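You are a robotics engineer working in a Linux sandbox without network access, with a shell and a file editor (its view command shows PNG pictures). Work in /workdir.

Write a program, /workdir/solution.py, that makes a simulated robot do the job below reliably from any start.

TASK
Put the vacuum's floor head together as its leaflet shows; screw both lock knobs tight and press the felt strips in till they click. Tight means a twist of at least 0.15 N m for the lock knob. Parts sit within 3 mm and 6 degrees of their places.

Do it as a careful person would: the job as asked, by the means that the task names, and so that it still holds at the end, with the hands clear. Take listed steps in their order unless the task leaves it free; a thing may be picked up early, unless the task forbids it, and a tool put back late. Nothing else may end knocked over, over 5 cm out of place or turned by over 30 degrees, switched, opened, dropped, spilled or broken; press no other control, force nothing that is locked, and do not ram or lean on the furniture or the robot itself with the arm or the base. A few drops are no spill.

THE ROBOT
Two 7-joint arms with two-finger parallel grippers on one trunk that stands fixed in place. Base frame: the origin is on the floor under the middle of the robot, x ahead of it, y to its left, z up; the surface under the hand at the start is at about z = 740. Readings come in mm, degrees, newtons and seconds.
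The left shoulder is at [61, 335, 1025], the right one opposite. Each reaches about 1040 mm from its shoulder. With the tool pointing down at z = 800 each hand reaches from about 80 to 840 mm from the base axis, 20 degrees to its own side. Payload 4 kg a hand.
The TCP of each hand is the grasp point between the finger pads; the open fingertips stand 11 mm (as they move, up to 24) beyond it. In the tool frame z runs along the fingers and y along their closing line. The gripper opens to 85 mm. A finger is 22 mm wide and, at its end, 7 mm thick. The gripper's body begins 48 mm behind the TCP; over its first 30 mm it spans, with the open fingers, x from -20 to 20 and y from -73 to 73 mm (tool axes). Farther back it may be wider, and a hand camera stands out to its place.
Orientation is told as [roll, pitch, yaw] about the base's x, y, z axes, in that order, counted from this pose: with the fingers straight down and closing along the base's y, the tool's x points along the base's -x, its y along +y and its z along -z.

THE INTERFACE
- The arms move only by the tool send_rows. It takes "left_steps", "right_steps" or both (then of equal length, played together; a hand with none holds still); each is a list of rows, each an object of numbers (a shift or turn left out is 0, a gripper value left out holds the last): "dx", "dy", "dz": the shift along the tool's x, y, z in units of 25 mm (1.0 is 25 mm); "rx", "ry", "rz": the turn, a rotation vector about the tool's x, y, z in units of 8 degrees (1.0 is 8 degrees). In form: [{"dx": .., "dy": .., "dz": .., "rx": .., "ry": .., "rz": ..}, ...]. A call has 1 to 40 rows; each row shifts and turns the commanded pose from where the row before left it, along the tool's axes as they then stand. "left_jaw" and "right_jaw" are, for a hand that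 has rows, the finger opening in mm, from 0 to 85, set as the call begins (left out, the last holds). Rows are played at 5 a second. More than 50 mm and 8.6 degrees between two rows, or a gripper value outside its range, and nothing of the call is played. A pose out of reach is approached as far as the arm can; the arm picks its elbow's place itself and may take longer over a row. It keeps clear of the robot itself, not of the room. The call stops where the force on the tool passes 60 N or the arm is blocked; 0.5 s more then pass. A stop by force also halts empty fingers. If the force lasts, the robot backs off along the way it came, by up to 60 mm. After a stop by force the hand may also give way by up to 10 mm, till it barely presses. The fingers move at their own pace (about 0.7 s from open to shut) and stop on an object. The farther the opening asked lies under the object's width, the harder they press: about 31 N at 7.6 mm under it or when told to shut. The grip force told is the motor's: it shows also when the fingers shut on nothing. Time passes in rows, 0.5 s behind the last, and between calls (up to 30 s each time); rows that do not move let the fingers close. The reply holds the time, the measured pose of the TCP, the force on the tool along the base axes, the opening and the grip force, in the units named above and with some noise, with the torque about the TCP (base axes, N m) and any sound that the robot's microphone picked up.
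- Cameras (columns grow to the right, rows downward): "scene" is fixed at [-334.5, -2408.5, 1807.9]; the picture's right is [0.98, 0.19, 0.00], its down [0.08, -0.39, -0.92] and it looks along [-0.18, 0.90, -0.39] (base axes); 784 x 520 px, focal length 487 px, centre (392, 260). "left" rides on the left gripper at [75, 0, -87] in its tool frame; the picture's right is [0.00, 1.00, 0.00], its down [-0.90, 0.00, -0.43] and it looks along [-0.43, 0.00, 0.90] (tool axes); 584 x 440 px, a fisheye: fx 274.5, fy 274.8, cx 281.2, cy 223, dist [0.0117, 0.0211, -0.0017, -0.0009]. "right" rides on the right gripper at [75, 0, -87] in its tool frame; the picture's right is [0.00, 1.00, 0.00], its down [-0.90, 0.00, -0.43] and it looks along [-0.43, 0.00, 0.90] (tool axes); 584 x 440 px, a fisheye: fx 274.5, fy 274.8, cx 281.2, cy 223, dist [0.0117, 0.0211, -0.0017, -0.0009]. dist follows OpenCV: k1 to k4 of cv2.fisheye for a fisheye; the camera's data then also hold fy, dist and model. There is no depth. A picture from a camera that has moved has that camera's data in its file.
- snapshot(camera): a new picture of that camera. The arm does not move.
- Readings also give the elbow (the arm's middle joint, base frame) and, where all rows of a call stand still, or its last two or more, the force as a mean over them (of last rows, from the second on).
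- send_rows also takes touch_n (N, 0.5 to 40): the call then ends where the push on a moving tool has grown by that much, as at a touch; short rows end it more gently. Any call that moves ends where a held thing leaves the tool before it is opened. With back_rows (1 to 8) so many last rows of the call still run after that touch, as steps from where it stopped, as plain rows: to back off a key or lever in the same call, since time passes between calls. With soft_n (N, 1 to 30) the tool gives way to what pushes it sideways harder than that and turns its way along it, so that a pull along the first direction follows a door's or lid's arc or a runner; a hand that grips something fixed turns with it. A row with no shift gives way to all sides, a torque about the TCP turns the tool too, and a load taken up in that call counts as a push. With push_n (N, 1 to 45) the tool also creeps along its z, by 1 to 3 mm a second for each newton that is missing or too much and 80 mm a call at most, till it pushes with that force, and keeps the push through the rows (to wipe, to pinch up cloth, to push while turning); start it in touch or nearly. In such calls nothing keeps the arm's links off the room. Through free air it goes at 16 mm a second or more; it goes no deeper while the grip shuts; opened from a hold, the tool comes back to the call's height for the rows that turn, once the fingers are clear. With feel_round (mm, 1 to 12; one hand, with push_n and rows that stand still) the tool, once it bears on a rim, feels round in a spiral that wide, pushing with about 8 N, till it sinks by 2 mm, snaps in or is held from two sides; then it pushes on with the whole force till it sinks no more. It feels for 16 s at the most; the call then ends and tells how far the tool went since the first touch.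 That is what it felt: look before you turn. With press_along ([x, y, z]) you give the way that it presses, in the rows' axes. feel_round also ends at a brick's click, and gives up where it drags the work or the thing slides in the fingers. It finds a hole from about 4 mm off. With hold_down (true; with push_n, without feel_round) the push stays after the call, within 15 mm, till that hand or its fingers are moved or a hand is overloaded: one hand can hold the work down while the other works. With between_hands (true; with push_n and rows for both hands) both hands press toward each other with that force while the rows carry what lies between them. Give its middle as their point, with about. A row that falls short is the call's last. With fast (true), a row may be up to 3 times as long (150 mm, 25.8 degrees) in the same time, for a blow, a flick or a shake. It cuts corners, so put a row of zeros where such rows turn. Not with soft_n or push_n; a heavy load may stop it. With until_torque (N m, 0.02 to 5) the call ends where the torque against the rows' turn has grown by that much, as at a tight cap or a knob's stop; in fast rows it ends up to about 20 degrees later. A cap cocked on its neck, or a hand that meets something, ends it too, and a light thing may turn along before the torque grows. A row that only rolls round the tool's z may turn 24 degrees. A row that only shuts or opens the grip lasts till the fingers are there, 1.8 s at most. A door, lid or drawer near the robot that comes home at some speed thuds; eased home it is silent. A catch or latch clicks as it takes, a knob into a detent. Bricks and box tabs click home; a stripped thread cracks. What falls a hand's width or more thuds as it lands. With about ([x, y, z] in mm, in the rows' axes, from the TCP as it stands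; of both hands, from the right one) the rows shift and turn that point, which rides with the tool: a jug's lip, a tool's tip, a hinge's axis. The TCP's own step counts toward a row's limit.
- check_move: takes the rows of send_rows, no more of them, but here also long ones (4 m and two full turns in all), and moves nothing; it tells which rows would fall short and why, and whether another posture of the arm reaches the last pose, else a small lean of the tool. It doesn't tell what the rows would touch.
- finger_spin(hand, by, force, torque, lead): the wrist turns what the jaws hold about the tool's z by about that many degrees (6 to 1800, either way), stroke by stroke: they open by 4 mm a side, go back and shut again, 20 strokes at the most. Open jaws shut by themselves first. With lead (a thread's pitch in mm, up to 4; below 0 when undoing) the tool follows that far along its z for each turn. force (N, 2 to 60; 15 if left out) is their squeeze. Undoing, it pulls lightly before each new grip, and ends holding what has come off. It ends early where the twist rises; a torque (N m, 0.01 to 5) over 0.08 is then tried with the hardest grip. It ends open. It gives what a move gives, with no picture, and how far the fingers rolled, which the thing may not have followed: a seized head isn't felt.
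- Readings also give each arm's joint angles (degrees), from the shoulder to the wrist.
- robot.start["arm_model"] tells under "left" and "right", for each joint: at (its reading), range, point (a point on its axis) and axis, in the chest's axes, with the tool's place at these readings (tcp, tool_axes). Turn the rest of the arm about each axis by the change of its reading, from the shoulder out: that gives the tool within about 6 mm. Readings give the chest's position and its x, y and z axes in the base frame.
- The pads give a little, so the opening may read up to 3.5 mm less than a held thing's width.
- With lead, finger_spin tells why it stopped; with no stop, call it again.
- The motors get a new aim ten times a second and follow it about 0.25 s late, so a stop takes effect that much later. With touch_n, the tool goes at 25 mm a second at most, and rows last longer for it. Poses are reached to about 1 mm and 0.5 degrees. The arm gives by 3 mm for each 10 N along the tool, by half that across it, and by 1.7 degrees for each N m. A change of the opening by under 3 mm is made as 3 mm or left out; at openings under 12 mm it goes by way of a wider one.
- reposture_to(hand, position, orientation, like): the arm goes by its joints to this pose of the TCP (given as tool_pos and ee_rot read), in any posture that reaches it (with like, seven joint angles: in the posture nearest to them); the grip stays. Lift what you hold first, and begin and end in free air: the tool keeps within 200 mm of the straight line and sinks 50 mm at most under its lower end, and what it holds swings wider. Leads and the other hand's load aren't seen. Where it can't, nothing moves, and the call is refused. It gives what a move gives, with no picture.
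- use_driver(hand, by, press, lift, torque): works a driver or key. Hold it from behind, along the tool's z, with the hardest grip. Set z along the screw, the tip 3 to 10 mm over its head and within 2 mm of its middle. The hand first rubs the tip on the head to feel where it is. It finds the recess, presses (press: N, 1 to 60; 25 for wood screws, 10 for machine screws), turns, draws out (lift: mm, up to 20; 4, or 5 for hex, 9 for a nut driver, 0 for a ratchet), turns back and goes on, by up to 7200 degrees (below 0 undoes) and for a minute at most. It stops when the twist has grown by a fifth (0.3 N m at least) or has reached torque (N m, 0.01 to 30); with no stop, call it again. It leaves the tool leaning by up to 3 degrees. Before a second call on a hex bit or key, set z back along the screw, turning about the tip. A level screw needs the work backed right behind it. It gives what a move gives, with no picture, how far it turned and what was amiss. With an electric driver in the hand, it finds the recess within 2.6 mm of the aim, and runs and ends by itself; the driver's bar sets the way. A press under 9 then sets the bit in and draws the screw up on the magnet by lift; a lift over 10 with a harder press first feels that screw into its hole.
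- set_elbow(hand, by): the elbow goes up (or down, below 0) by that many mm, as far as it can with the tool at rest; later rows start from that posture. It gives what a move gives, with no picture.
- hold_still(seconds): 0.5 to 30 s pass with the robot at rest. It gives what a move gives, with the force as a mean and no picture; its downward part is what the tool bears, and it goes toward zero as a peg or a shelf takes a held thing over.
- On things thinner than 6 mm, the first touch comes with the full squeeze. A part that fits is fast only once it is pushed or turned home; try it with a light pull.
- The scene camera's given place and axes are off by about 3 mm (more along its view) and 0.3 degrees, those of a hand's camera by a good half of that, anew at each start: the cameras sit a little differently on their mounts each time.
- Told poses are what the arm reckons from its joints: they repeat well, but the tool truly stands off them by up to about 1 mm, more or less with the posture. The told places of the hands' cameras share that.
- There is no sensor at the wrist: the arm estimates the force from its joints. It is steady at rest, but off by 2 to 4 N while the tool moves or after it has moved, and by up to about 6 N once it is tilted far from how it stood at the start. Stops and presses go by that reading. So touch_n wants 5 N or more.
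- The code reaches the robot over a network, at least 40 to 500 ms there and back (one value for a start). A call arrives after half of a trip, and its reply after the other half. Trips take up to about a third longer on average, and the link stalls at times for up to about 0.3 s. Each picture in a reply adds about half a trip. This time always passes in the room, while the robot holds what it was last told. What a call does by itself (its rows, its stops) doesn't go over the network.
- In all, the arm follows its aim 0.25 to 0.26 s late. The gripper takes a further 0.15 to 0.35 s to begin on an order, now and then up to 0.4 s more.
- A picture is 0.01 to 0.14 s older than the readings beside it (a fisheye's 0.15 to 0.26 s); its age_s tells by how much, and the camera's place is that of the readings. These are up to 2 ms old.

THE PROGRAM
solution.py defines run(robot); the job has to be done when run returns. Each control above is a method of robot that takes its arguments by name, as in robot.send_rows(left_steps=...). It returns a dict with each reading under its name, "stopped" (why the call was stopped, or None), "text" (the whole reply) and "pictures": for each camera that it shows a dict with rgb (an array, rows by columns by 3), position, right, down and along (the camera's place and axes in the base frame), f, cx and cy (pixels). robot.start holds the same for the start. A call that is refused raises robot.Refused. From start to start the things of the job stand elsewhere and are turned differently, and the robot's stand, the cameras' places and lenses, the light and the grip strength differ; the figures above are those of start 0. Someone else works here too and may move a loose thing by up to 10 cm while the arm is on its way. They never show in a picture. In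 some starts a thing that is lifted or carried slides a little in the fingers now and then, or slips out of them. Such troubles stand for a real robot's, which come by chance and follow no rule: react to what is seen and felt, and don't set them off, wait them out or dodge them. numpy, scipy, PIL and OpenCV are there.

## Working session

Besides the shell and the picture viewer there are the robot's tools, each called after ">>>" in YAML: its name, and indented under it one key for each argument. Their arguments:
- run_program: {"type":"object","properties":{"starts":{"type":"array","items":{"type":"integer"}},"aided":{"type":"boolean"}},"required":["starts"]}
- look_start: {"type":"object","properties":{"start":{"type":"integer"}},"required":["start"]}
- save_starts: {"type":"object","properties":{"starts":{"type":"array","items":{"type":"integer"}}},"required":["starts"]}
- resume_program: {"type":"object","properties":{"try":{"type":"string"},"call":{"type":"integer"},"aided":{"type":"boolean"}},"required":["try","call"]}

Start 0 reads:
t: 0.0
left_tool_pos: [447.8, 104.1, 1076.8]
left_ee_rot: [0.0, 0.0, 0.1]
left_ft_force: [0.0, 0.0, 0.0]
left_ft_torque: [0.0, 0.0, 0.0]
left_finger_gap: 85.2
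left_finger_force: 0.0
left_joint angles: [13.3, 21.0, -25.2, 77.0, 8.8, 83.9, 142.0]
left_elbow: [204.8, 301.9, 1419.0]
right_tool_pos: [465.9, -280.3, 1043.4]
right_ee_rot: [0.0, -0.1, 0.0]
right_ft_force: [0.0, 0.0, 0.0]
right_ft_torque: [0.0, 0.0, 0.0]
right_finger_gap: 85.2
right_finger_force: 0.0
right_joint angles: [-40.7, 36.4, -82.7, 88.7, 36.2, 86.6, 137.3]
right_elbow: [239.2, -498.0, 1366.9]
chest position: [0.0, 0.1, 1024.7]
chest axes: [[1.0, 0.0004, 0.0], [-0.0004, 1.0, 0.0], [0.0, 0.0, 1.0]]
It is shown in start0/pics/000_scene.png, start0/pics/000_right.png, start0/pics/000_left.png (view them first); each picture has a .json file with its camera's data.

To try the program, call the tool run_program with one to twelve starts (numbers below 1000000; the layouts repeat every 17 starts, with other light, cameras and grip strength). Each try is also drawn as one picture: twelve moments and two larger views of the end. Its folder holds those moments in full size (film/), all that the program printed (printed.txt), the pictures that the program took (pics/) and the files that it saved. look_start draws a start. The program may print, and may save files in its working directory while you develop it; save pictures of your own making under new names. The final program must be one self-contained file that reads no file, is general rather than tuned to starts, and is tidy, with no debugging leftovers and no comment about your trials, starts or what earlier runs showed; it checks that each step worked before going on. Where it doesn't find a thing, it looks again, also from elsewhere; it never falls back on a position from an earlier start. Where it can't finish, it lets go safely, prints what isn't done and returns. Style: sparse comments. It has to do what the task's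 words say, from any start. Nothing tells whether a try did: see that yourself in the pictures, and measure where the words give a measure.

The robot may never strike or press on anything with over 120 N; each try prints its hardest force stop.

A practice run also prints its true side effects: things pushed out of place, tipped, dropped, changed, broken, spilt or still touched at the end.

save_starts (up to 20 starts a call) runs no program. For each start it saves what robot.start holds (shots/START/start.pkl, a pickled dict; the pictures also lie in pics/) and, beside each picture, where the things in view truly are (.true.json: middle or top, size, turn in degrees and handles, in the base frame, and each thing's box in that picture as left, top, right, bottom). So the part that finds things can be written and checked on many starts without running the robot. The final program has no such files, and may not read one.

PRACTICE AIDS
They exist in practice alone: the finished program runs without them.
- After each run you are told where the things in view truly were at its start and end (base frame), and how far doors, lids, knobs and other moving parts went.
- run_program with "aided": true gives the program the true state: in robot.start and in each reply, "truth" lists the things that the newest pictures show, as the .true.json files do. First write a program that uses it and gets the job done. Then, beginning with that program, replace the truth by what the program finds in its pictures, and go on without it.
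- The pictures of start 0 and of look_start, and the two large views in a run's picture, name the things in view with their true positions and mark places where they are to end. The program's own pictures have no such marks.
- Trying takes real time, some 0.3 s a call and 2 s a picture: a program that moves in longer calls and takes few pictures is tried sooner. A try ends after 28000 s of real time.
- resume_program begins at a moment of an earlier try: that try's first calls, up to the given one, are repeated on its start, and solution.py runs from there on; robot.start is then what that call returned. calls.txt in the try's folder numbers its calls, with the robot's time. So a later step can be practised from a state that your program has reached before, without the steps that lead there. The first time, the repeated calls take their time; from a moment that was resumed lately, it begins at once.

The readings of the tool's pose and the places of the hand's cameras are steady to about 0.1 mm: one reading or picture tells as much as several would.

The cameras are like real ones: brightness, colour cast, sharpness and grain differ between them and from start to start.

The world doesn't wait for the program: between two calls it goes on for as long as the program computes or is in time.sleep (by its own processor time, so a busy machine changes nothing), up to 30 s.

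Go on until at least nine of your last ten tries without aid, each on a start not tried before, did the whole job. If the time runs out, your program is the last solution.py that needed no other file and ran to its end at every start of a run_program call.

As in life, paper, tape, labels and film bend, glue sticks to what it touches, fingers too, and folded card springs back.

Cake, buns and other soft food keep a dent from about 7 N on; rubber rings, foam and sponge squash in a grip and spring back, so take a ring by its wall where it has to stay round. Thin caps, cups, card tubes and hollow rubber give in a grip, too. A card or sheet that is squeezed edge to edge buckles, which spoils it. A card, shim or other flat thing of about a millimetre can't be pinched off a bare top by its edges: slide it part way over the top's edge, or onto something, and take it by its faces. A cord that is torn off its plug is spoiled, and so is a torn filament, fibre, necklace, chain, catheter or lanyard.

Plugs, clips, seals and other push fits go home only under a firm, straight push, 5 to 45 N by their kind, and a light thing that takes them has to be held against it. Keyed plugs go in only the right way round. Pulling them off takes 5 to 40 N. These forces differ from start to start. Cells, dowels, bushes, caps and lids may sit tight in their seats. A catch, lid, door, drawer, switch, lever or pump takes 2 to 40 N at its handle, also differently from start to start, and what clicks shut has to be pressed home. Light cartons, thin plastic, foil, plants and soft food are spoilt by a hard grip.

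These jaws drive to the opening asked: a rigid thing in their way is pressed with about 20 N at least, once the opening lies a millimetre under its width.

```bash
cd /workdir; ls -laR . | head -50; cat start0/pics/*.json; nproc; python3 -V; python3 -c "import numpy, scipy, cv2, PIL; print(numpy.__version__, scipy.__version__, cv2.__version__, PIL.__version__)"
```

```text
.:
total 16
drwxr-xr-x  4 agent agent 4096 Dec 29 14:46 .
drwxr-xr-x 22 root  root  4096 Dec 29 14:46 ..
drwxr-xr-x  2 agent agent 4096 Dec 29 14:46 pics
drwxr-xr-x  3 agent agent 4096 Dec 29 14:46 start0

./pics:
total 8
drwxr-xr-x 2 agent agent 4096 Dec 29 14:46 .
drwxr-xr-x 4 agent agent 4096 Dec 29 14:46 ..

./start0:
total 12
drwxr-xr-x 3 agent agent 4096 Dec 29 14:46 .
drwxr-xr-x 4 agent agent 4096 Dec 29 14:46 ..
drwxr-xr-x 2 agent agent 4096 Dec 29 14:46 pics

./start0/pics:
total 1216
drwxr-xr-x 2 agent agent   4096 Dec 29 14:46 .
drwxr-xr-x 3 agent agent   4096 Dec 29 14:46 ..
-rw-r--r-- 1 agent agent    271 Jan  1  1970 000_left.json
-rw-r--r-- 1 agent agent 381921 Jan  1  1970 000_left.png
-rw-r--r-- 1 agent agent    273 Jan  1  1970 000_right.json
-rw-r--r-- 1 agent agent 347990 Jan  1  1970 000_right.png
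-rw-r--r-- 1 agent agent    198 Jan  1  1970 000_scene.json
-rw-r--r-- 1 agent agent 489042 Jan  1  1970 000_scene.png
{"position": [373.2, 103.6, 1164.7], "right": [-0.0003, 1.0, -0.001], "down": [0.9027, 0.0007, 0.4303], "along": [0.4303, -0.0007, -0.9027], "f": 274.5, "cx": 281.2, "cy": 223.0, "fy": 274.8, "dist": [0.0117, 0.0211, -0.0017, -0.0009], "model": "fisheye", "age_s": 0.199}{"position": [391.2, -280.1, 1130.9], "right": [0.0007, 1.0, -0.0007], "down": [0.9023, -0.0003, 0.4312], "along": [0.4312, -0.0009, -0.9023], "f": 274.5, "cx": 281.2, "cy": 223.0, "fy": 274.8, "dist": [0.0117, 0.0211, -0.0017, -0.0009], "model": "fisheye", "age_s": 0.241}{"position": [-334.5, -2408.5, 1807.9], "right": [0.9814, 0.1919, 0.0], "down": [0.0753, -0.3851, -0.9198], "along": [-0.1765, 0.9027, -0.3924], "f": 487.3, "cx": 392.0, "cy": 260.0, "age_s": 0.095}2
Python 3.13.15
2.3.5 1.16.1 4.12.0 12.3.0
```

View /workdir/start0/pics/000_scene.png

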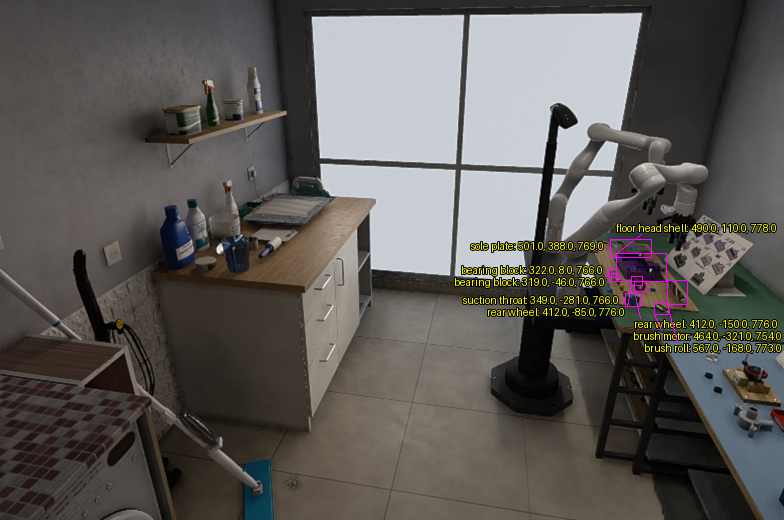

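View /workdir/start0/pics/000_right.png

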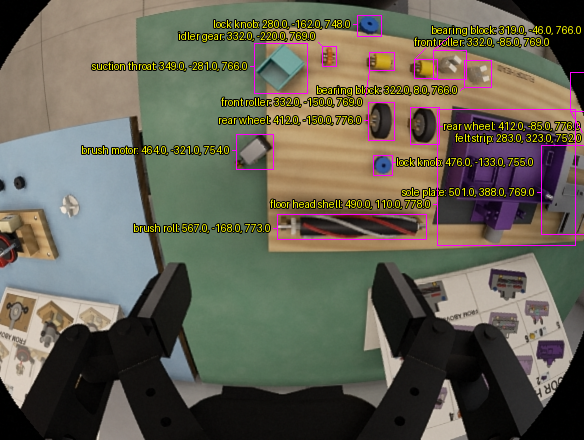

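View /workdir/start0/pics/000_left.png

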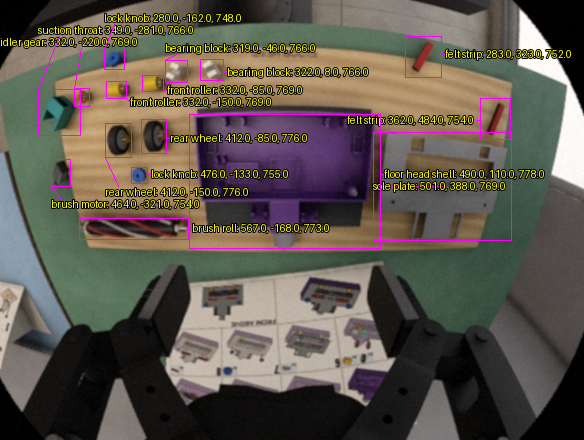

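>>> save_starts:
  starts: [0,1,2,3,4,5,6,7,8,9,10,11,12,13,14,15,16]

```text
shots/0: start.pkl, pics/000_scene.true.json, pics/000_right.true.json, pics/000_left.true.json
shots/1: start.pkl, pics/000_scene.true.json, pics/000_right.true.json, pics/000_left.true.json
shots/2: start.pkl, pics/000_scene.true.json, pics/000_right.true.json, pics/000_left.true.json
shots/3: start.pkl, pics/000_scene.true.json, pics/000_right.true.json, pics/000_left.true.json
shots/4: start.pkl, pics/000_scene.true.json, pics/000_right.true.json, pics/000_left.true.json
shots/5: start.pkl, pics/000_scene.true.json, pics/000_right.true.json, pics/000_left.true.json
shots/6: start.pkl, pics/000_scene.true.json, pics/000_right.true.json, pics/000_left.true.json
shots/7: start.pkl, pics/000_scene.true.json, pics/000_right.true.json, pics/000_left.true.json
shots/8: start.pkl, pics/000_scene.true.json, pics/000_right.true.json, pics/000_left.true.json
shots/9: start.pkl, pics/000_scene.true.json, pics/000_right.true.json, pics/000_left.true.json
shots/10: start.pkl, pics/000_scene.true.json, pics/000_right.true.json, pics/000_left.true.json
shots/11: start.pkl, pics/000_scene.true.json, pics/000_right.true.json, pics/000_left.true.json
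shots/12: start.pkl, pics/000_scene.true.json, pics/000_right.true.json, pics/000_left.true.json
shots/13: start.pkl, pics/000_scene.true.json, pics/000_right.true.json, pics/000_left.true.json
shots/14: start.pkl, pics/000_scene.true.json, pics/000_right.true.json, pics/000_left.true.json
shots/15: start.pkl, pics/000_scene.true.json, pics/000_right.true.json, pics/000_left.true.json
shots/16: start.pkl, pics/000_scene.true.json, pics/000_right.true.json, pics/000_left.true.json
```

```bash
cd /workdir; ls -R shots/0; cat shots/0/pics/000_left.true.json; echo; python3 -c "
import pickle
d=pickle.load(open('shots/0/start.pkl','rb'))
for k,v in d.items():
    if k=='pictures':
        for c,p in v.items(): print(c,{a:(b if a!='rgb' else b.shape) for a,b in p.items()})
    else: print(k,repr(v))
"
```

```text
shots/0:
pics
start.pkl

shots/0/pics:
000_left.json
000_left.png
000_left.true.json
000_right.json
000_right.png
000_right.true.json
000_scene.json
000_scene.png
000_scene.true.json
{"time_s": 0.0, "things": [{"name": "bearing block", "centre": [322.0, 8.0, 766.0], "size": [12.0, 22.0, 35.0], "yaw": -64.0, "tilt": 0, "foot_top_z": [749.0, 784.0], "box": [200, 59, 223, 80]}, {"name": "front roller", "centre": [332.0, -85.0, 769.0], "size": [30.0, 20.0, 20.0], "yaw": -90.0, "tilt": 15, "foot_top_z": [757.0, 781.0], "box": [142, 75, 163, 91]}, {"name": "rear wheel", "centre": [412.0, -85.0, 776.0], "size": [25.0, 48.0, 48.0], "yaw": -90.0, "tilt": 9, "foot_top_z": [748.0, 804.0], "box": [141, 119, 166, 153]}, {"name": "bearing block", "centre": [319.0, -46.0, 766.0], "size": [12.0, 22.0, 35.0], "yaw": 61.0, "tilt": 0, "foot_top_z": [749.0, 784.0], "box": [165, 60, 187, 82]}, {"name": "front roller", "centre": [332.0, -150.0, 769.0], "size": [30.0, 20.0, 20.0], "yaw":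 -90.0, "tilt": 15, "foot_top_z": [757.0, 781.0], "box": [106, 81, 126, 98]}, {"name": "rear wheel", "centre": [412.0, -150.0, 776.0], "size": [25.0, 48.0, 48.0], "yaw": -90.0, "tilt": 9, "foot_top_z": [748.0, 804.0], "box": [105, 123, 131, 157]}, {"name": "brush motor", "centre": [464.0, -321.0, 754.0], "size": [55.0, 26.0, 20.0], "yaw": -49.0, "tilt": 15, "foot_top_z": [736.0, 771.0], "box": [51, 159, 70, 186]}, {"name": "idler gear", "centre": [332.0, -220.0, 769.0], "size": [15.0, 24.0, 24.0], "yaw": -90.0, "tilt": 15, "foot_top_z": [754.0, 784.0], "box": [74, 88, 89, 106]}, {"name": "brush roll", "centre": [567.0, -168.0, 773.0], "size": [234.0, 34.0, 34.0], "yaw": -90.0, "tilt": 10, "foot_top_z": [753.0, 793.0], "box": [79, 218, 188, 239]}, {"name": "suction throat", "centre": [349.0, -281.0, 766.0], "size": [38.0, 48.0, 35.0], "yaw": 47.0, "tilt": 0, "foot_top_z": [749.0, 784.0], "box": [38, 89, 80, 135]}, {"name": "sole plate", "centre": [501.0, 388.0, 769.0], "size": [250.0, 182.0, 13.0], "yaw": -90.0, "tilt": 0, "foot_top_z": [763.0, 776.0], "box": [373, 132, 511, 240]}, {"name": "lock knob", "centre": [476.0, -133.0, 755.0], "size": [26.0, 26.0, 12.0], "yaw": 81.0, "tilt": 0, "foot_top_z": [749.0, 761.0], "box": [131, 167, 147, 183]}, {"name": "felt strip", "centre": [283.0, 323.0, 752.0], "size": [60.0, 12.0, 10.0], "yaw": -33.0, "tilt": 16, "foot_top_z": [740.0, 765.0], "box": [405, 36, 441, 77]}, {"name": "lock knob", "centre": [280.0, -162.0, 748.0], "size": [26.0, 26.0, 12.0], "yaw": 38.0, "tilt": 21, "foot_top_z": [736.0, 761.0], "box": [104, 49, 124, 69]}, {"name": "felt strip", "centre": [362.0, 484.0, 754.0], "size": [60.0, 12.0, 10.0], "yaw": -18.0, "tilt": 0, "foot_top_z": [749.0, 758.0], "box": [480, 98, 510, 139]}, {"name": "floor head shell", "centre":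 [490.0, 110.0, 778.0], "size": [250.0, 210.0, 54.0], "yaw": -90.0, "tilt": 0, "foot_top_z": [751.0, 805.0], "box": [189, 114, 380, 248]}]}
stopped None
text 't: 0.0\nleft_tool_pos: [447.8, 104.1, 1076.8]\nleft_ee_rot: [0.0, 0.0, 0.1]\nleft_ft_force: [0.0, 0.0, 0.0]\nleft_ft_torque: [0.0, 0.0, 0.0]\nleft_finger_gap: 85.2\nleft_finger_force: 0.0\nleft_joint angles: [13.3, 21.0, -25.2, 77.0, 8.8, 83.9, 142.0]\nleft_elbow: [204.8, 301.9, 1419.0]\nright_tool_pos: [465.9, -280.3, 1043.4]\nright_ee_rot: [0.0, -0.1, 0.0]\nright_ft_force: [0.0, 0.0, 0.0]\nright_ft_torque: [0.0, 0.0, 0.0]\nright_finger_gap: 85.2\nright_finger_force: 0.0\nright_joint angles: [-40.7, 36.4, -82.7, 88.7, 36.2, 86.6, 137.3]\nright_elbow: [239.2, -498.0, 1366.9]\nchest position: [0.0, 0.1, 1024.7]\nchest axes: [[1.0, 0.0004, 0.0], [-0.0004, 1.0, 0.0], [0.0, 0.0, 1.0]]'
t 0.0
left_tool_pos [447.8, 104.1, 1076.8]
left_ee_rot [0.0, 0.0, 0.1]
left_ft_force [0.0, 0.0, 0.0]
left_ft_torque [0.0, 0.0, 0.0]
left_finger_gap 85.2
left_finger_force 0.0
left_joint angles [13.3, 21.0, -25.2, 77.0, 8.8, 83.9, 142.0]
left_elbow [204.8, 301.9, 1419.0]
right_tool_pos [465.9, -280.3, 1043.4]
right_ee_rot [0.0, -0.1, 0.0]
right_ft_force [0.0, 0.0, 0.0]
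right_ft_torque [0.0, 0.0, 0.0]
right_finger_gap 85.2
right_finger_force 0.0
right_joint angles [-40.7, 36.4, -82.7, 88.7, 36.2, 86.6, 137.3]
right_elbow [239.2, -498.0, 1366.9]
chest position [0.0, 0.1, 1024.7]
chest axes [[1.0, 0.0004, 0.0], [-0.0004, 1.0, 0.0], [0.0, 0.0, 1.0]]
scene {'position': array([ -334.5, -2408.5,  1807.9]), 'right': array([0.9814, 0.1919, 0.    ]), 'down': array([ 0.0753, -0.3851, -0.9198]), 'along': array([-0.1765,  0.9027, -0.3924]), 'f': 487.3, 'cx': 392.0, 'cy': 260.0, 'age_s': 0.095, 'rgb': (520, 784, 3)}
right {'position': array([ 391.2, -280.1, 1130.9]), 'right': array([ 7.e-04,  1.e+00, -7.e-04]), 'down': array([ 9.023e-01, -3.000e-04,  4.312e-01]), 'along': array([ 4.312e-01, -9.000e-04, -9.023e-01]), 'f': 274.5, 'cx': 281.2, 'cy': 223.0, 'fy': 274.8, 'dist': array([ 0.0117,  0.0211, -0.0017, -0.0009]), 'model': 'fisheye', 'age_s': 0.241, 'rgb': (440, 584, 3)}
left {'position': array([ 373.2,  103.6, 1164.7]), 'right': array([-3.e-04,  1.e+00, -1.e-03]), 'down': array([9.027e-01, 7.000e-04, 4.303e-01]), 'along': array([ 4.303e-01, -7.000e-04, -9.027e-01]), 'f': 274.5, 'cx': 281.2, 'cy': 223.0, 'fy': 274.8, 'dist': array([ 0.0117,  0.0211, -0.0017, -0.0009]), 'model': 'fisheye', 'age_s': 0.199, 'rgb': (440, 584, 3)}
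arm_model {'left': {'at': [13.33, 20.99, -25.21, 76.99, 8.84, 83.94, 141.97], 'range': [[-175.0, 175.0], [-126.0, 126.0], [-175.0, 175.0], [2.0, 145.0], [-175.0, 175.0], [-117.0, 117.0], [-175.0, 175.0]], 'point': [[60.0, 330.0, -128.4], [61.2, 335.2, 0.0], [136.0, 324.1, 196.4], [205.6, 301.7, 393.8], [365.1, 169.0, 372.8], [448.0, 104.1, 361.6], [448.0, 103.9, 194.1]], 'axis': [[0.0, 0.0, -1.0], [0.2306, 0.9731, 0.0], [0.3486, -0.0826, 0.9336], [0.5955, 0.7887, -0.1526], [0.7837, -0.6122, -0.1056], [0.6156, 0.7881, 0.0002], [0.0002, 0.0001, -1.0]], 'slides': [False, False, False, False, False, False, False], 'tcp': [448.0, 104.0, 52.1], 'tool_axes': [[-1.0, -0.0006, -0.0002], [-0.0006, 1.0, 0.0001], [0.0002, 0.0001, -1.0]]}, 'right': {'at': [-40.66, 36.38, -82.69, 88.74, 36.15, 86.62, 137.25], 'range': [[-175.0, 175.0], [-126.0, 126.0], [-175.0, 175.0], [2.0, 145.0], [-175.0, 175.0], [-117.0, 117.0], [-175.0, 175.0]], 'point': [[60.0, -330.0, -128.4], [56.5, -334.1, 0.0], [147.0, -420.2, 169.4], [238.3, -497.6, 342.5], [387.9, -352.6, 334.2], [465.5, -280.7, 328.1], [465.6, -280.6, 160.6]], 'axis': [[0.0, 0.0, 1.0], [0.6516, 0.7585, 0.0], [-0.45, 0.3865, -0.8051], [-0.5228, 0.6168, 0.5884], [-0.7337, -0.677, 0.0578], [-0.6782, 0.7349, -0.0007], [-0.0013, -0.0003, 1.0]], 'slides': [False, False, False, False, False, False, False], 'tcp': [465.8, -280.5, 18.6], 'tool_axes': [[-1.0, 0.0008, -0.0013], [0.0008, 1.0, 0.0003], [0.0013, 0.0003, -1.0]]}}
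```

```bash
cd /workdir; python3 -c "
import json,pickle
for s in range(17):
    T={}
    for c in ['left','right','scene']:
        for t in json.load(open(f'shots/{s}/pics/000_{c}.true.json'))['things']:
            T[(t['name'],tuple(t['centre']))]=t
    d=pickle.load(open(f'shots/{s}/start.pkl','rb'))
    print('START',s,d['left_tool_pos'],d['left_ee_rot'],d['right_tool_pos'],d['right_ee_rot'],d['chest position'])
    for k in sorted(T):
        t=T[k]; print('   ',t['name'].ljust(17),t['centre'],t['size'],t['yaw'],t['tilt'],t['foot_top_z'],{a:b for a,b in t.items() if a not in ('name','centre','size','yaw','tilt','foot_top_z','box')} or '')
" > starts.txt; head -120 starts.txt; grep -E "START|shell|sole" starts.txt
```

```text
START 0 [447.8, 104.1, 1076.8] [0.0, 0.0, 0.1] [465.9, -280.3, 1043.4] [0.0, -0.1, 0.0] [0.0, 0.1, 1024.7]
    bearing block     [319.0, -46.0, 766.0] [12.0, 22.0, 35.0] 61.0 0 [749.0, 784.0] 
    bearing block     [322.0, 8.0, 766.0] [12.0, 22.0, 35.0] -64.0 0 [749.0, 784.0] 
    brush motor       [464.0, -321.0, 754.0] [55.0, 26.0, 20.0] -49.0 15 [736.0, 771.0] 
    brush roll        [567.0, -168.0, 773.0] [234.0, 34.0, 34.0] -90.0 10 [753.0, 793.0] 
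    felt strip        [283.0, 323.0, 752.0] [60.0, 12.0, 10.0] -33.0 16 [740.0, 765.0] 
    felt strip        [362.0, 484.0, 754.0] [60.0, 12.0, 10.0] -18.0 0 [749.0, 758.0] 
    floor head shell  [490.0, 110.0, 778.0] [250.0, 210.0, 54.0] -90.0 0 [751.0, 805.0] 
    front roller      [332.0, -150.0, 769.0] [30.0, 20.0, 20.0] -90.0 15 [757.0, 781.0] 
    front roller      [332.0, -85.0, 769.0] [30.0, 20.0, 20.0] -90.0 15 [757.0, 781.0] 
    idler gear        [332.0, -220.0, 769.0] [15.0, 24.0, 24.0] -90.0 15 [754.0, 784.0] 
    lock knob         [280.0, -162.0, 748.0] [26.0, 26.0, 12.0] 38.0 21 [736.0, 761.0] 
    lock knob         [476.0, -133.0, 755.0] [26.0, 26.0, 12.0] 81.0 0 [749.0, 761.0] 
    rear wheel        [412.0, -150.0, 776.0] [25.0, 48.0, 48.0] -90.0 9 [748.0, 804.0] 
    rear wheel        [412.0, -85.0, 776.0] [25.0, 48.0, 48.0] -90.0 9 [748.0, 804.0] 
    sole plate        [501.0, 388.0, 769.0] [250.0, 182.0, 13.0] -90.0 0 [763.0, 776.0] 
    suction throat    [349.0, -281.0, 766.0] [38.0, 48.0, 35.0] 47.0 0 [749.0, 784.0] 
START 1 [518.0, 163.7, 1007.6] [0.0, 0.0, 0.1] [427.0, -171.9, 1064.5] [0.0, -0.1, 0.1] [-0.1, -0.1, 1024.7]
    bearing block     [401.0, 91.0, 746.0] [12.0, 22.0, 35.0] -168.0 90 [740.0, 752.0] 
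    bearing block     [457.0, -32.0, 766.0] [12.0, 22.0, 35.0] 121.0 0 [749.0, 784.0] 
    brush motor       [458.0, -322.0, 759.0] [55.0, 26.0, 20.0] 15.0 0 [749.0, 769.0] 
    brush roll        [717.0, -218.0, 773.0] [234.0, 34.0, 34.0] -90.0 10 [753.0, 793.0] 
    felt strip        [429.0, 363.0, 751.0] [60.0, 12.0, 10.0] -144.0 14 [740.0, 763.0] 
    felt strip        [464.0, 184.0, 754.0] [60.0, 12.0, 10.0] -109.0 0 [749.0, 758.0] 
    floor head shell  [640.0, 60.0, 778.0] [250.0, 210.0, 54.0] -90.0 0 [751.0, 805.0] 
    front roller      [482.0, -200.0, 769.0] [30.0, 20.0, 20.0] -90.0 15 [757.0, 781.0] 
    front roller      [482.0, -135.0, 769.0] [30.0, 20.0, 20.0] -90.0 15 [757.0, 781.0] 
    idler gear        [482.0, -270.0, 769.0] [15.0, 24.0, 24.0] -90.0 15 [754.0, 784.0] 
    lock knob         [449.0, 17.0, 755.0] [26.0, 26.0, 12.0] -64.0 0 [749.0, 761.0] 
    lock knob         [630.0, -238.0, 755.0] [26.0, 26.0, 12.0] -53.0 0 [749.0, 761.0] 
    rear wheel        [562.0, -200.0, 776.0] [25.0, 48.0, 48.0] -90.0 9 [748.0, 804.0] 
    rear wheel        [562.0, -135.0, 776.0] [25.0, 48.0, 48.0] -90.0 9 [748.0, 804.0] 
    sole plate        [651.0, 338.0, 769.0] [250.0, 182.0, 13.0] -90.0 0 [763.0, 776.0] 
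    suction throat    [795.0, -277.0, 762.0] [38.0, 48.0, 35.0] 5.0 16 [740.0, 784.0] 
START 2 [507.7, 194.5, 1028.9] [0.0, -0.1, 0.0] [487.3, -240.3, 1034.4] [-0.1, -0.1, 0.0] [0.0, -0.1, 1024.8]
    bearing block     [358.0, 71.0, 746.0] [12.0, 22.0, 35.0] 117.0 90 [740.0, 752.0] 
    bearing block     [376.0, 170.0, 757.0] [12.0, 22.0, 35.0] 38.0 0 [740.0, 775.0] 
    brush motor       [598.0, -308.0, 759.0] [55.0, 26.0, 20.0] -168.0 0 [749.0, 769.0] 
    brush roll        [667.0, -218.0, 773.0] [234.0, 34.0, 34.0] -90.0 10 [753.0, 793.0] 
    felt strip        [416.0, 277.0, 754.0] [60.0, 12.0, 10.0] 71.0 0 [749.0, 758.0] 
    felt strip        [674.0, 260.0, 754.0] [60.0, 12.0, 10.0] -99.0 0 [749.0, 758.0] 
    floor head shell  [590.0, 60.0, 778.0] [250.0, 210.0, 54.0] -90.0 0 [751.0, 805.0] 
    front roller      [432.0, -200.0, 769.0] [30.0, 20.0, 20.0] -90.0 15 [757.0, 781.0] 
    front roller      [432.0, -135.0, 769.0] [30.0, 20.0, 20.0] -90.0 15 [757.0, 781.0] 
    idler gear        [432.0, -270.0, 769.0] [15.0, 24.0, 24.0] -90.0 15 [754.0, 784.0] 
    lock knob         [396.0, -90.0, 755.0] [26.0, 26.0, 12.0] -104.0 0 [749.0, 761.0] 
    lock knob         [416.0, -37.0, 755.0] [26.0, 26.0, 12.0] -40.0 0 [749.0, 761.0] 
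    rear wheel        [512.0, -200.0, 776.0] [25.0, 48.0, 48.0] -90.0 9 [748.0, 804.0] 
    rear wheel        [512.0, -135.0, 776.0] [25.0, 48.0, 48.0] -90.0 9 [748.0, 804.0] 
    sole plate        [601.0, 338.0, 769.0] [250.0, 182.0, 13.0] -90.0 0 [763.0, 776.0] 
    suction throat    [396.0, -330.0, 766.0] [38.0, 48.0, 35.0] -134.0 0 [749.0, 784.0] 
START 3 [418.7, 189.9, 1093.7] [0.0, 0.0, 0.0] [498.7, -216.1, 1004.3] [-0.1, 0.0, 0.0] [0.0, -0.1, 1024.8]
    bearing block     [305.0, 96.0, 766.0] [12.0, 22.0, 35.0] 103.0 0 [749.0, 784.0] 
    bearing block     [340.0, -10.0, 766.0] [12.0, 22.0, 35.0] -134.0 0 [749.0, 784.0] 
    brush motor       [312.0, -131.0, 759.0] [55.0, 26.0, 20.0] -157.0 0 [749.0, 769.0] 
    brush roll        [567.0, -268.0, 773.0] [234.0, 34.0, 34.0] -90.0 10 [753.0, 793.0] 
    felt strip        [392.0, 276.0, 754.0] [60.0, 12.0, 10.0] -61.0 0 [749.0, 758.0] 
    felt strip        [398.0, 381.0, 754.0] [60.0, 12.0, 10.0] 75.0 0 [749.0, 758.0] 
    floor head shell  [490.0, 10.0, 778.0] [250.0, 210.0, 54.0] -90.0 0 [751.0, 805.0] 
    front roller      [332.0, -250.0, 769.0] [30.0, 20.0, 20.0] -90.0 15 [757.0, 781.0] 
    front roller      [332.0, -185.0, 769.0] [30.0, 20.0, 20.0] -90.0 15 [757.0, 781.0] 
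    idler gear        [332.0, -320.0, 769.0] [15.0, 24.0, 24.0] -90.0 15 [754.0, 784.0] 
    lock knob         [283.0, -193.0, 752.0] [26.0, 26.0, 12.0] -24.0 50 [735.0, 768.0] 
    lock knob         [323.0, -382.0, 755.0] [26.0, 26.0, 12.0] -47.0 0 [749.0, 761.0] 
    rear wheel        [412.0, -250.0, 776.0] [25.0, 48.0, 48.0] -90.0 9 [748.0, 804.0] 
    rear wheel        [412.0, -185.0, 776.0] [25.0, 48.0, 48.0] -90.0 9 [748.0, 804.0] 
    sole plate        [501.0, 288.0, 769.0] [250.0, 182.0, 13.0] -90.0 0 [763.0, 776.0] 
    suction throat    [496.0, -290.0, 766.0] [38.0, 48.0, 35.0] -114.0 0 [749.0, 784.0] 
START 4 [481.8, 251.7, 1073.7] [0.0, 0.0, 0.0] [523.9, -142.8, 999.4] [0.2, 0.0, 0.1] [-0.0, -0.0, 1024.9]
    bearing block     [326.0, 136.0, 757.0] [12.0, 22.0, 35.0] -131.0 0 [740.0, 775.0] 
    bearing block     [376.0, 91.0, 766.0] [12.0, 22.0, 35.0] 41.0 0 [749.0, 784.0] 
    brush motor       [377.0, -18.0, 759.0] [55.0, 26.0, 20.0] -47.0 0 [749.0, 769.0] 
    brush roll        [617.0, -268.0, 773.0] [234.0, 34.0, 34.0] -90.0 10 [753.0, 793.0] 
    felt strip        [424.0, 269.0, 754.0] [60.0, 12.0, 10.0] -179.0 0 [749.0, 758.0] 
    felt strip        [479.0, 213.0, 754.0] [60.0, 12.0, 10.0] -8.0 0 [749.0, 758.0] 
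    floor head shell  [540.0, 10.0, 778.0] [250.0, 210.0, 54.0] -90.0 0 [751.0, 805.0] 
    front roller      [382.0, -250.0, 769.0] [30.0, 20.0, 20.0] -90.0 15 [757.0, 781.0] 
    front roller      [382.0, -185.0, 769.0] [30.0, 20.0, 20.0] -90.0 15 [757.0, 781.0] 
    idler gear        [382.0, -320.0, 769.0] [15.0, 24.0, 24.0] -90.0 15 [754.0, 784.0] 
    lock knob         [323.0, 75.0, 746.0] [26.0, 26.0, 12.0] -106.0 0 [740.0, 752.0] 
    lock knob         [540.0, -173.0, 755.0] [26.0, 26.0, 12.0] -156.0 0 [749.0, 761.0] 
    rear wheel        [462.0, -250.0, 776.0] [25.0, 48.0, 48.0] -90.0 9 [748.0, 804.0] 
    rear wheel        [462.0, -185.0, 776.0] [25.0, 48.0, 48.0] -90.0 9 [748.0, 804.0] 
    sole plate        [551.0, 288.0, 769.0] [250.0, 182.0, 13.0] -90.0 0 [763.0, 776.0] 
    suction throat    [557.0, -232.0, 766.0] [38.0, 48.0, 35.0] 90.0 0 [749.0, 784.0] 
START 5 [477.6, 349.2, 1098.4] [0.0, -0.1, 0.0] [375.6, -20.9, 1017.7] [-0.1, -0.2, 0.0] [0.2, 0.1, 1024.8]
    bearing block     [419.0, 192.0, 766.0] [12.0, 22.0, 35.0] -153.0 0 [749.0, 784.0] 
    bearing block     [482.0, 465.0, 766.0] [12.0, 22.0, 35.0] -121.0 0 [749.0, 784.0] 
    brush motor       [421.0, -222.0, 759.0] [55.0, 26.0, 20.0] -102.0 0 [749.0, 769.0] 
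    brush roll        [667.0, -118.0, 773.0] [234.0, 34.0, 34.0] -90.0 10 [753.0, 793.0] 
    felt strip        [387.0, 348.0, 753.0] [60.0, 12.0, 10.0] 17.0 17 [740.0, 767.0] 
    felt strip        [409.0, 490.0, 754.0] [60.0, 12.0, 10.0] 88.0 0 [749.0, 758.0] 
    floor head shell  [590.0, 160.0, 778.0] [250.0, 210.0, 54.0] -90.0 0 [751.0, 805.0] 
    front roller      [432.0, -100.0, 769.0] [30.0, 20.0, 20.0] -90.0 15 [757.0, 781.0] 
    front roller      [432.0, -35.0, 769.0] [30.0, 20.0, 20.0] -90.0 15 [757.0, 781.0] 
    idler gear        [432.0, -170.0, 769.0] [15.0, 24.0, 24.0] -90.0 15 [754.0, 784.0] 
    lock knob         [420.0, 272.0, 755.0] [26.0, 26.0, 12.0] -4.0 0 [749.0, 761.0] 
    lock knob         [655.0, 313.0, 755.0] [26.0, 26.0, 12.0] 82.0 0 [749.0, 761.0] 
    rear wheel        [512.0, -100.0, 776.0] [25.0, 48.0, 48.0] -90.0 9 [748.0, 804.0] 
    rear wheel        [512.0, -35.0, 776.0] [25.0, 48.0, 48.0] -90.0 9 [748.0, 804.0] 
    sole plate        [601.0, 438.0, 769.0] [250.0, 182.0, 13.0] -90.0 0 [763.0, 776.0] 
    suction throat    [513.0, -208.0, 766.0] [38.0, 48.0, 35.0] 58.0 0 [749.0, 784.0] 
START 6 [408.3, 211.6, 1091.3] [0.0, 0.0, 0.0] [518.4, -164.2, 1002.2] [0.0, 0.0, 0.0] [-0.1, 0.1, 1024.7]
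    bearing block     [276.0, 231.0, 757.0] [12.0, 22.0, 35.0] 73.0 0 [740.0, 775.0] 
    bearing block     [298.0, 192.0, 766.0] [12.0, 22.0, 35.0] 65.0 0 [749.0, 784.0] 
    brush motor       [484.0, -276.0, 759.0] [55.0, 26.0, 20.0] -18.0 0 [749.0, 769.0] 
    brush roll        [567.0, -268.0, 773.0] [234.0, 34.0, 34.0] -90.0 10 [753.0, 793.0] 
    felt strip        [272.0, 391.0, 746.0] [60.0, 12.0, 10.0] -89.0 90 [740.0, 752.0] 
    felt strip        [351.0, 233.0, 754.0] [60.0, 12.0, 10.0] -109.0 0 [749.0, 758.0] 
    floor head shell  [490.0, 10.0, 778.0] [250.0, 210.0, 54.0] -90.0 0 [751.0, 805.0] 
    front roller      [332.0, -250.0, 769.0] [30.0, 20.0, 20.0] -90.0 15 [757.0, 781.0] 
    front roller      [332.0, -185.0, 769.0] [30.0, 20.0, 20.0] -90.0 15 [757.0, 781.0] 
    idler gear        [332.0, -320.0, 769.0] [15.0, 24.0, 24.0] -90.0 15 [754.0, 784.0] 
    lock knob         [298.0, -80.0, 755.0] [26.0, 26.0, 12.0] 111.0 0 [749.0, 761.0] 
    lock knob         [458.0, 238.0, 755.0] [26.0, 26.0, 12.0] 164.0 0 [749.0, 761.0] 
    rear wheel        [412.0, -250.0, 776.0] [25.0, 48.0, 48.0] -90.0 9 [748.0, 804.0] 
    rear wheel        [412.0, -185.0, 776.0] [25.0, 48.0, 48.0] -90.0 9 [748.0, 804.0] 
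    sole plate        [501.0, 288.0, 769.0] [250.0, 182.0, 13.0] -90.0 0 [763.0, 776.0] 
    suction throat    [647.0, -332.0, 763.0] [38.0, 48.0, 35.0] 22.0 20 [740.0, 785.0] 
START 7 [427.7, 168.8, 1062.9] [0.0, -0.1, 0.0] [473.6, -266.5, 1072.6] [0.0, 0.0, 0.0] [0.1, -0.1, 1024.9]
START 0 [447.8, 104.1, 1076.8] [0.0, 0.0, 0.1] [465.9, -280.3, 1043.4] [0.0, -0.1, 0.0] [0.0, 0.1, 1024.7]
    floor head shell  [490.0, 110.0, 778.0] [250.0, 210.0, 54.0] -90.0 0 [751.0, 805.0] 
    sole plate        [501.0, 388.0, 769.0] [250.0, 182.0, 13.0] -90.0 0 [763.0, 776.0] 
START 1 [518.0, 163.7, 1007.6] [0.0, 0.0, 0.1] [427.0, -171.9, 1064.5] [0.0, -0.1, 0.1] [-0.1, -0.1, 1024.7]
    floor head shell  [640.0, 60.0, 778.0] [250.0, 210.0, 54.0] -90.0 0 [751.0, 805.0] 
    sole plate        [651.0, 338.0, 769.0] [250.0, 182.0, 13.0] -90.0 0 [763.0, 776.0] 
START 2 [507.7, 194.5, 1028.9] [0.0, -0.1, 0.0] [487.3, -240.3, 1034.4] [-0.1, -0.1, 0.0] [0.0, -0.1, 1024.8]
    floor head shell  [590.0, 60.0, 778.0] [250.0, 210.0, 54.0] -90.0 0 [751.0, 805.0] 
    sole plate        [601.0, 338.0, 769.0] [250.0, 182.0, 13.0] -90.0 0 [763.0, 776.0] 
START 3 [418.7, 189.9, 1093.7] [0.0, 0.0, 0.0] [498.7, -216.1, 1004.3] [-0.1, 0.0, 0.0] [0.0, -0.1, 1024.8]
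    floor head shell  [490.0, 10.0, 778.0] [250.0, 210.0, 54.0] -90.0 0 [751.0, 805.0] 
    sole plate        [501.0, 288.0, 769.0] [250.0, 182.0, 13.0] -90.0 0 [763.0, 776.0] 
START 4 [481.8, 251.7, 1073.7] [0.0, 0.0, 0.0] [523.9, -142.8, 999.4] [0.2, 0.0, 0.1] [-0.0, -0.0, 1024.9]
    floor head shell  [540.0, 10.0, 778.0] [250.0, 210.0, 54.0] -90.0 0 [751.0, 805.0] 
    sole plate        [551.0, 288.0, 769.0] [250.0, 182.0, 13.0] -90.0 0 [763.0, 776.0] 
START 5 [477.6, 349.2, 1098.4] [0.0, -0.1, 0.0] [375.6, -20.9, 1017.7] [-0.1, -0.2, 0.0] [0.2, 0.1, 1024.8]
    floor head shell  [590.0, 160.0, 778.0] [250.0, 210.0, 54.0] -90.0 0 [751.0, 805.0] 
    sole plate        [601.0, 438.0, 769.0] [250.0, 182.0, 13.0] -90.0 0 [763.0, 776.0] 
START 6 [408.3, 211.6, 1091.3] [0.0, 0.0, 0.0] [518.4, -164.2, 1002.2] [0.0, 0.0, 0.0] [-0.1, 0.1, 1024.7]
    floor head shell  [490.0, 10.0, 778.0] [250.0, 210.0, 54.0] -90.0 0 [751.0, 805.0] 
    sole plate        [501.0, 288.0, 769.0] [250.0, 182.0, 13.0] -90.0 0 [763.0, 776.0] 
START 7 [427.7, 168.8, 1062.9] [0.0, -0.1, 0.0] [473.6, -266.5, 1072.6] [0.0, 0.0, 0.0] [0.1, -0.1, 1024.9]
    floor head shell  [590.0, 60.0, 778.0] [250.0, 210.0, 54.0] -90.0 0 [751.0, 805.0] 
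    sole plate        [601.0, 338.0, 769.0] [250.0, 182.0, 13.0] -90.0 0 [763.0, 776.0] 
START 8 [489.4, 350.5, 1013.5] [0.0, -0.1, 0.0] [530.4, -117.9, 1000.2] [0.0, -0.1, 0.0] [-0.1, 0.1, 1024.9]
    floor head shell  [490.0, 60.0, 778.0] [250.0, 210.0, 54.0] -90.0 0 [751.0, 805.0] 
    sole plate        [501.0, 338.0, 769.0] [250.0, 182.0, 13.0] -90.0 0 [763.0, 776.0] 
START 9 [525.7, 139.8, 1000.7] [0.0, -0.1, 0.1] [445.4, -311.3, 1074.5] [0.0, 0.0, 0.0] [0.2, 0.1, 1024.9]
    floor head shell  [640.0, 60.0, 778.0] [250.0, 210.0, 54.0] -90.0 0 [751.0, 805.0] 
    sole plate        [651.0, 338.0, 769.0] [250.0, 182.0, 13.0] -90.0 0 [763.0, 776.0] 
START 10 [509.6, 188.0, 1044.7] [0.0, 0.0, 0.0] [486.0, -243.1, 1029.2] [0.0, 0.0, 0.0] [0.1, 0.2, 1024.8]
    floor head shell  [590.0, 110.0, 778.0] [250.0, 210.0, 54.0] -90.0 0 [751.0, 805.0] 
    sole plate        [601.0, 388.0, 769.0] [250.0, 182.0, 13.0] -90.0 0 [763.0, 776.0] 
START 11 [423.4, 179.1, 1096.1] [0.0, 0.0, 0.0] [463.7, -284.1, 1034.2] [0.1, -0.1, 0.0] [-0.0, 0.2, 1024.8]
    floor head shell  [640.0, 10.0, 778.0] [250.0, 210.0, 54.0] -90.0 0 [751.0, 805.0] 
    sole plate        [651.0, 288.0, 769.0] [250.0, 182.0, 13.0] -90.0 0 [763.0, 776.0] 
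START 12 [455.4, 63.1, 1105.6] [0.0, 0.0, 0.0] [500.8, -364.1, 1053.5] [-0.1, -0.1, 0.1] [0.1, -0.0, 1024.9]
    floor head shell  [540.0, 10.0, 778.0] [250.0, 210.0, 54.0] -90.0 0 [751.0, 805.0] 
    sole plate        [551.0, 288.0, 769.0] [250.0, 182.0, 13.0] -90.0 0 [763.0, 776.0] 
START 13 [422.9, 182.5, 1076.4] [0.0, 0.0, 0.2] [482.1, -250.2, 1036.0] [0.1, 0.0, 0.0] [0.1, 0.2, 1024.9]
    floor head shell  [540.0, 60.0, 778.0] [250.0, 210.0, 54.0] -90.0 0 [751.0, 805.0] 
    sole plate        [551.0, 338.0, 769.0] [250.0, 182.0, 13.0] -90.0 0 [763.0, 776.0] 
START 14 [472.9, 268.6, 1080.8] [0.0, -0.1, 0.1] [452.9, -83.5, 1092.7] [0.0, -0.1, 0.1] [0.0, -0.2, 1024.7]
    floor head shell  [540.0, 110.0, 778.0] [250.0, 210.0, 54.0] -90.0 0 [751.0, 805.0] 
    sole plate        [551.0, 388.0, 769.0] [250.0, 182.0, 13.0] -90.0 0 [763.0, 776.0] 
START 15 [516.8, 386.4, 1044.2] [0.0, 0.0, 0.0] [532.2, -108.8, 1002.7] [0.0, 0.0, 0.0] [0.1, -0.0, 1024.9]
    floor head shell  [540.0, 60.0, 778.0] [250.0, 210.0, 54.0] -90.0 0 [751.0, 805.0] 
    sole plate        [551.0, 338.0, 769.0] [250.0, 182.0, 13.0] -90.0 0 [763.0, 776.0] 
START 16 [516.8, 169.2, 1036.2] [0.0, 0.0, 0.0] [514.9, -358.2, 1009.2] [0.0, -0.1, 0.0] [0.2, -0.1, 1024.7]
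    floor head shell  [440.0, 60.0, 778.0] [250.0, 210.0, 54.0] -90.0 0 [751.0, 805.0] 
    sole plate        [451.0, 338.0, 769.0] [250.0, 182.0, 13.0] -90.0 0 [763.0, 776.0] 
```

```bash
cd /workdir; python3 -c "
from PIL import Image
for name,rng in (('a',range(0,6)),('b',range(6,12)),('c',range(12,17))):
    im=Image.new('RGB',(584*4,440*3))
    for i,s in enumerate(rng):
        for j,c in enumerate(['right','left']):
            im.paste(Image.open(f'shots/{s}/pics/000_{c}.png'),(584*((i%2)*2+j),440*(i//2)))
    im.save(f'pics/m_{name}.png')
"
```

```text
(no output)
```

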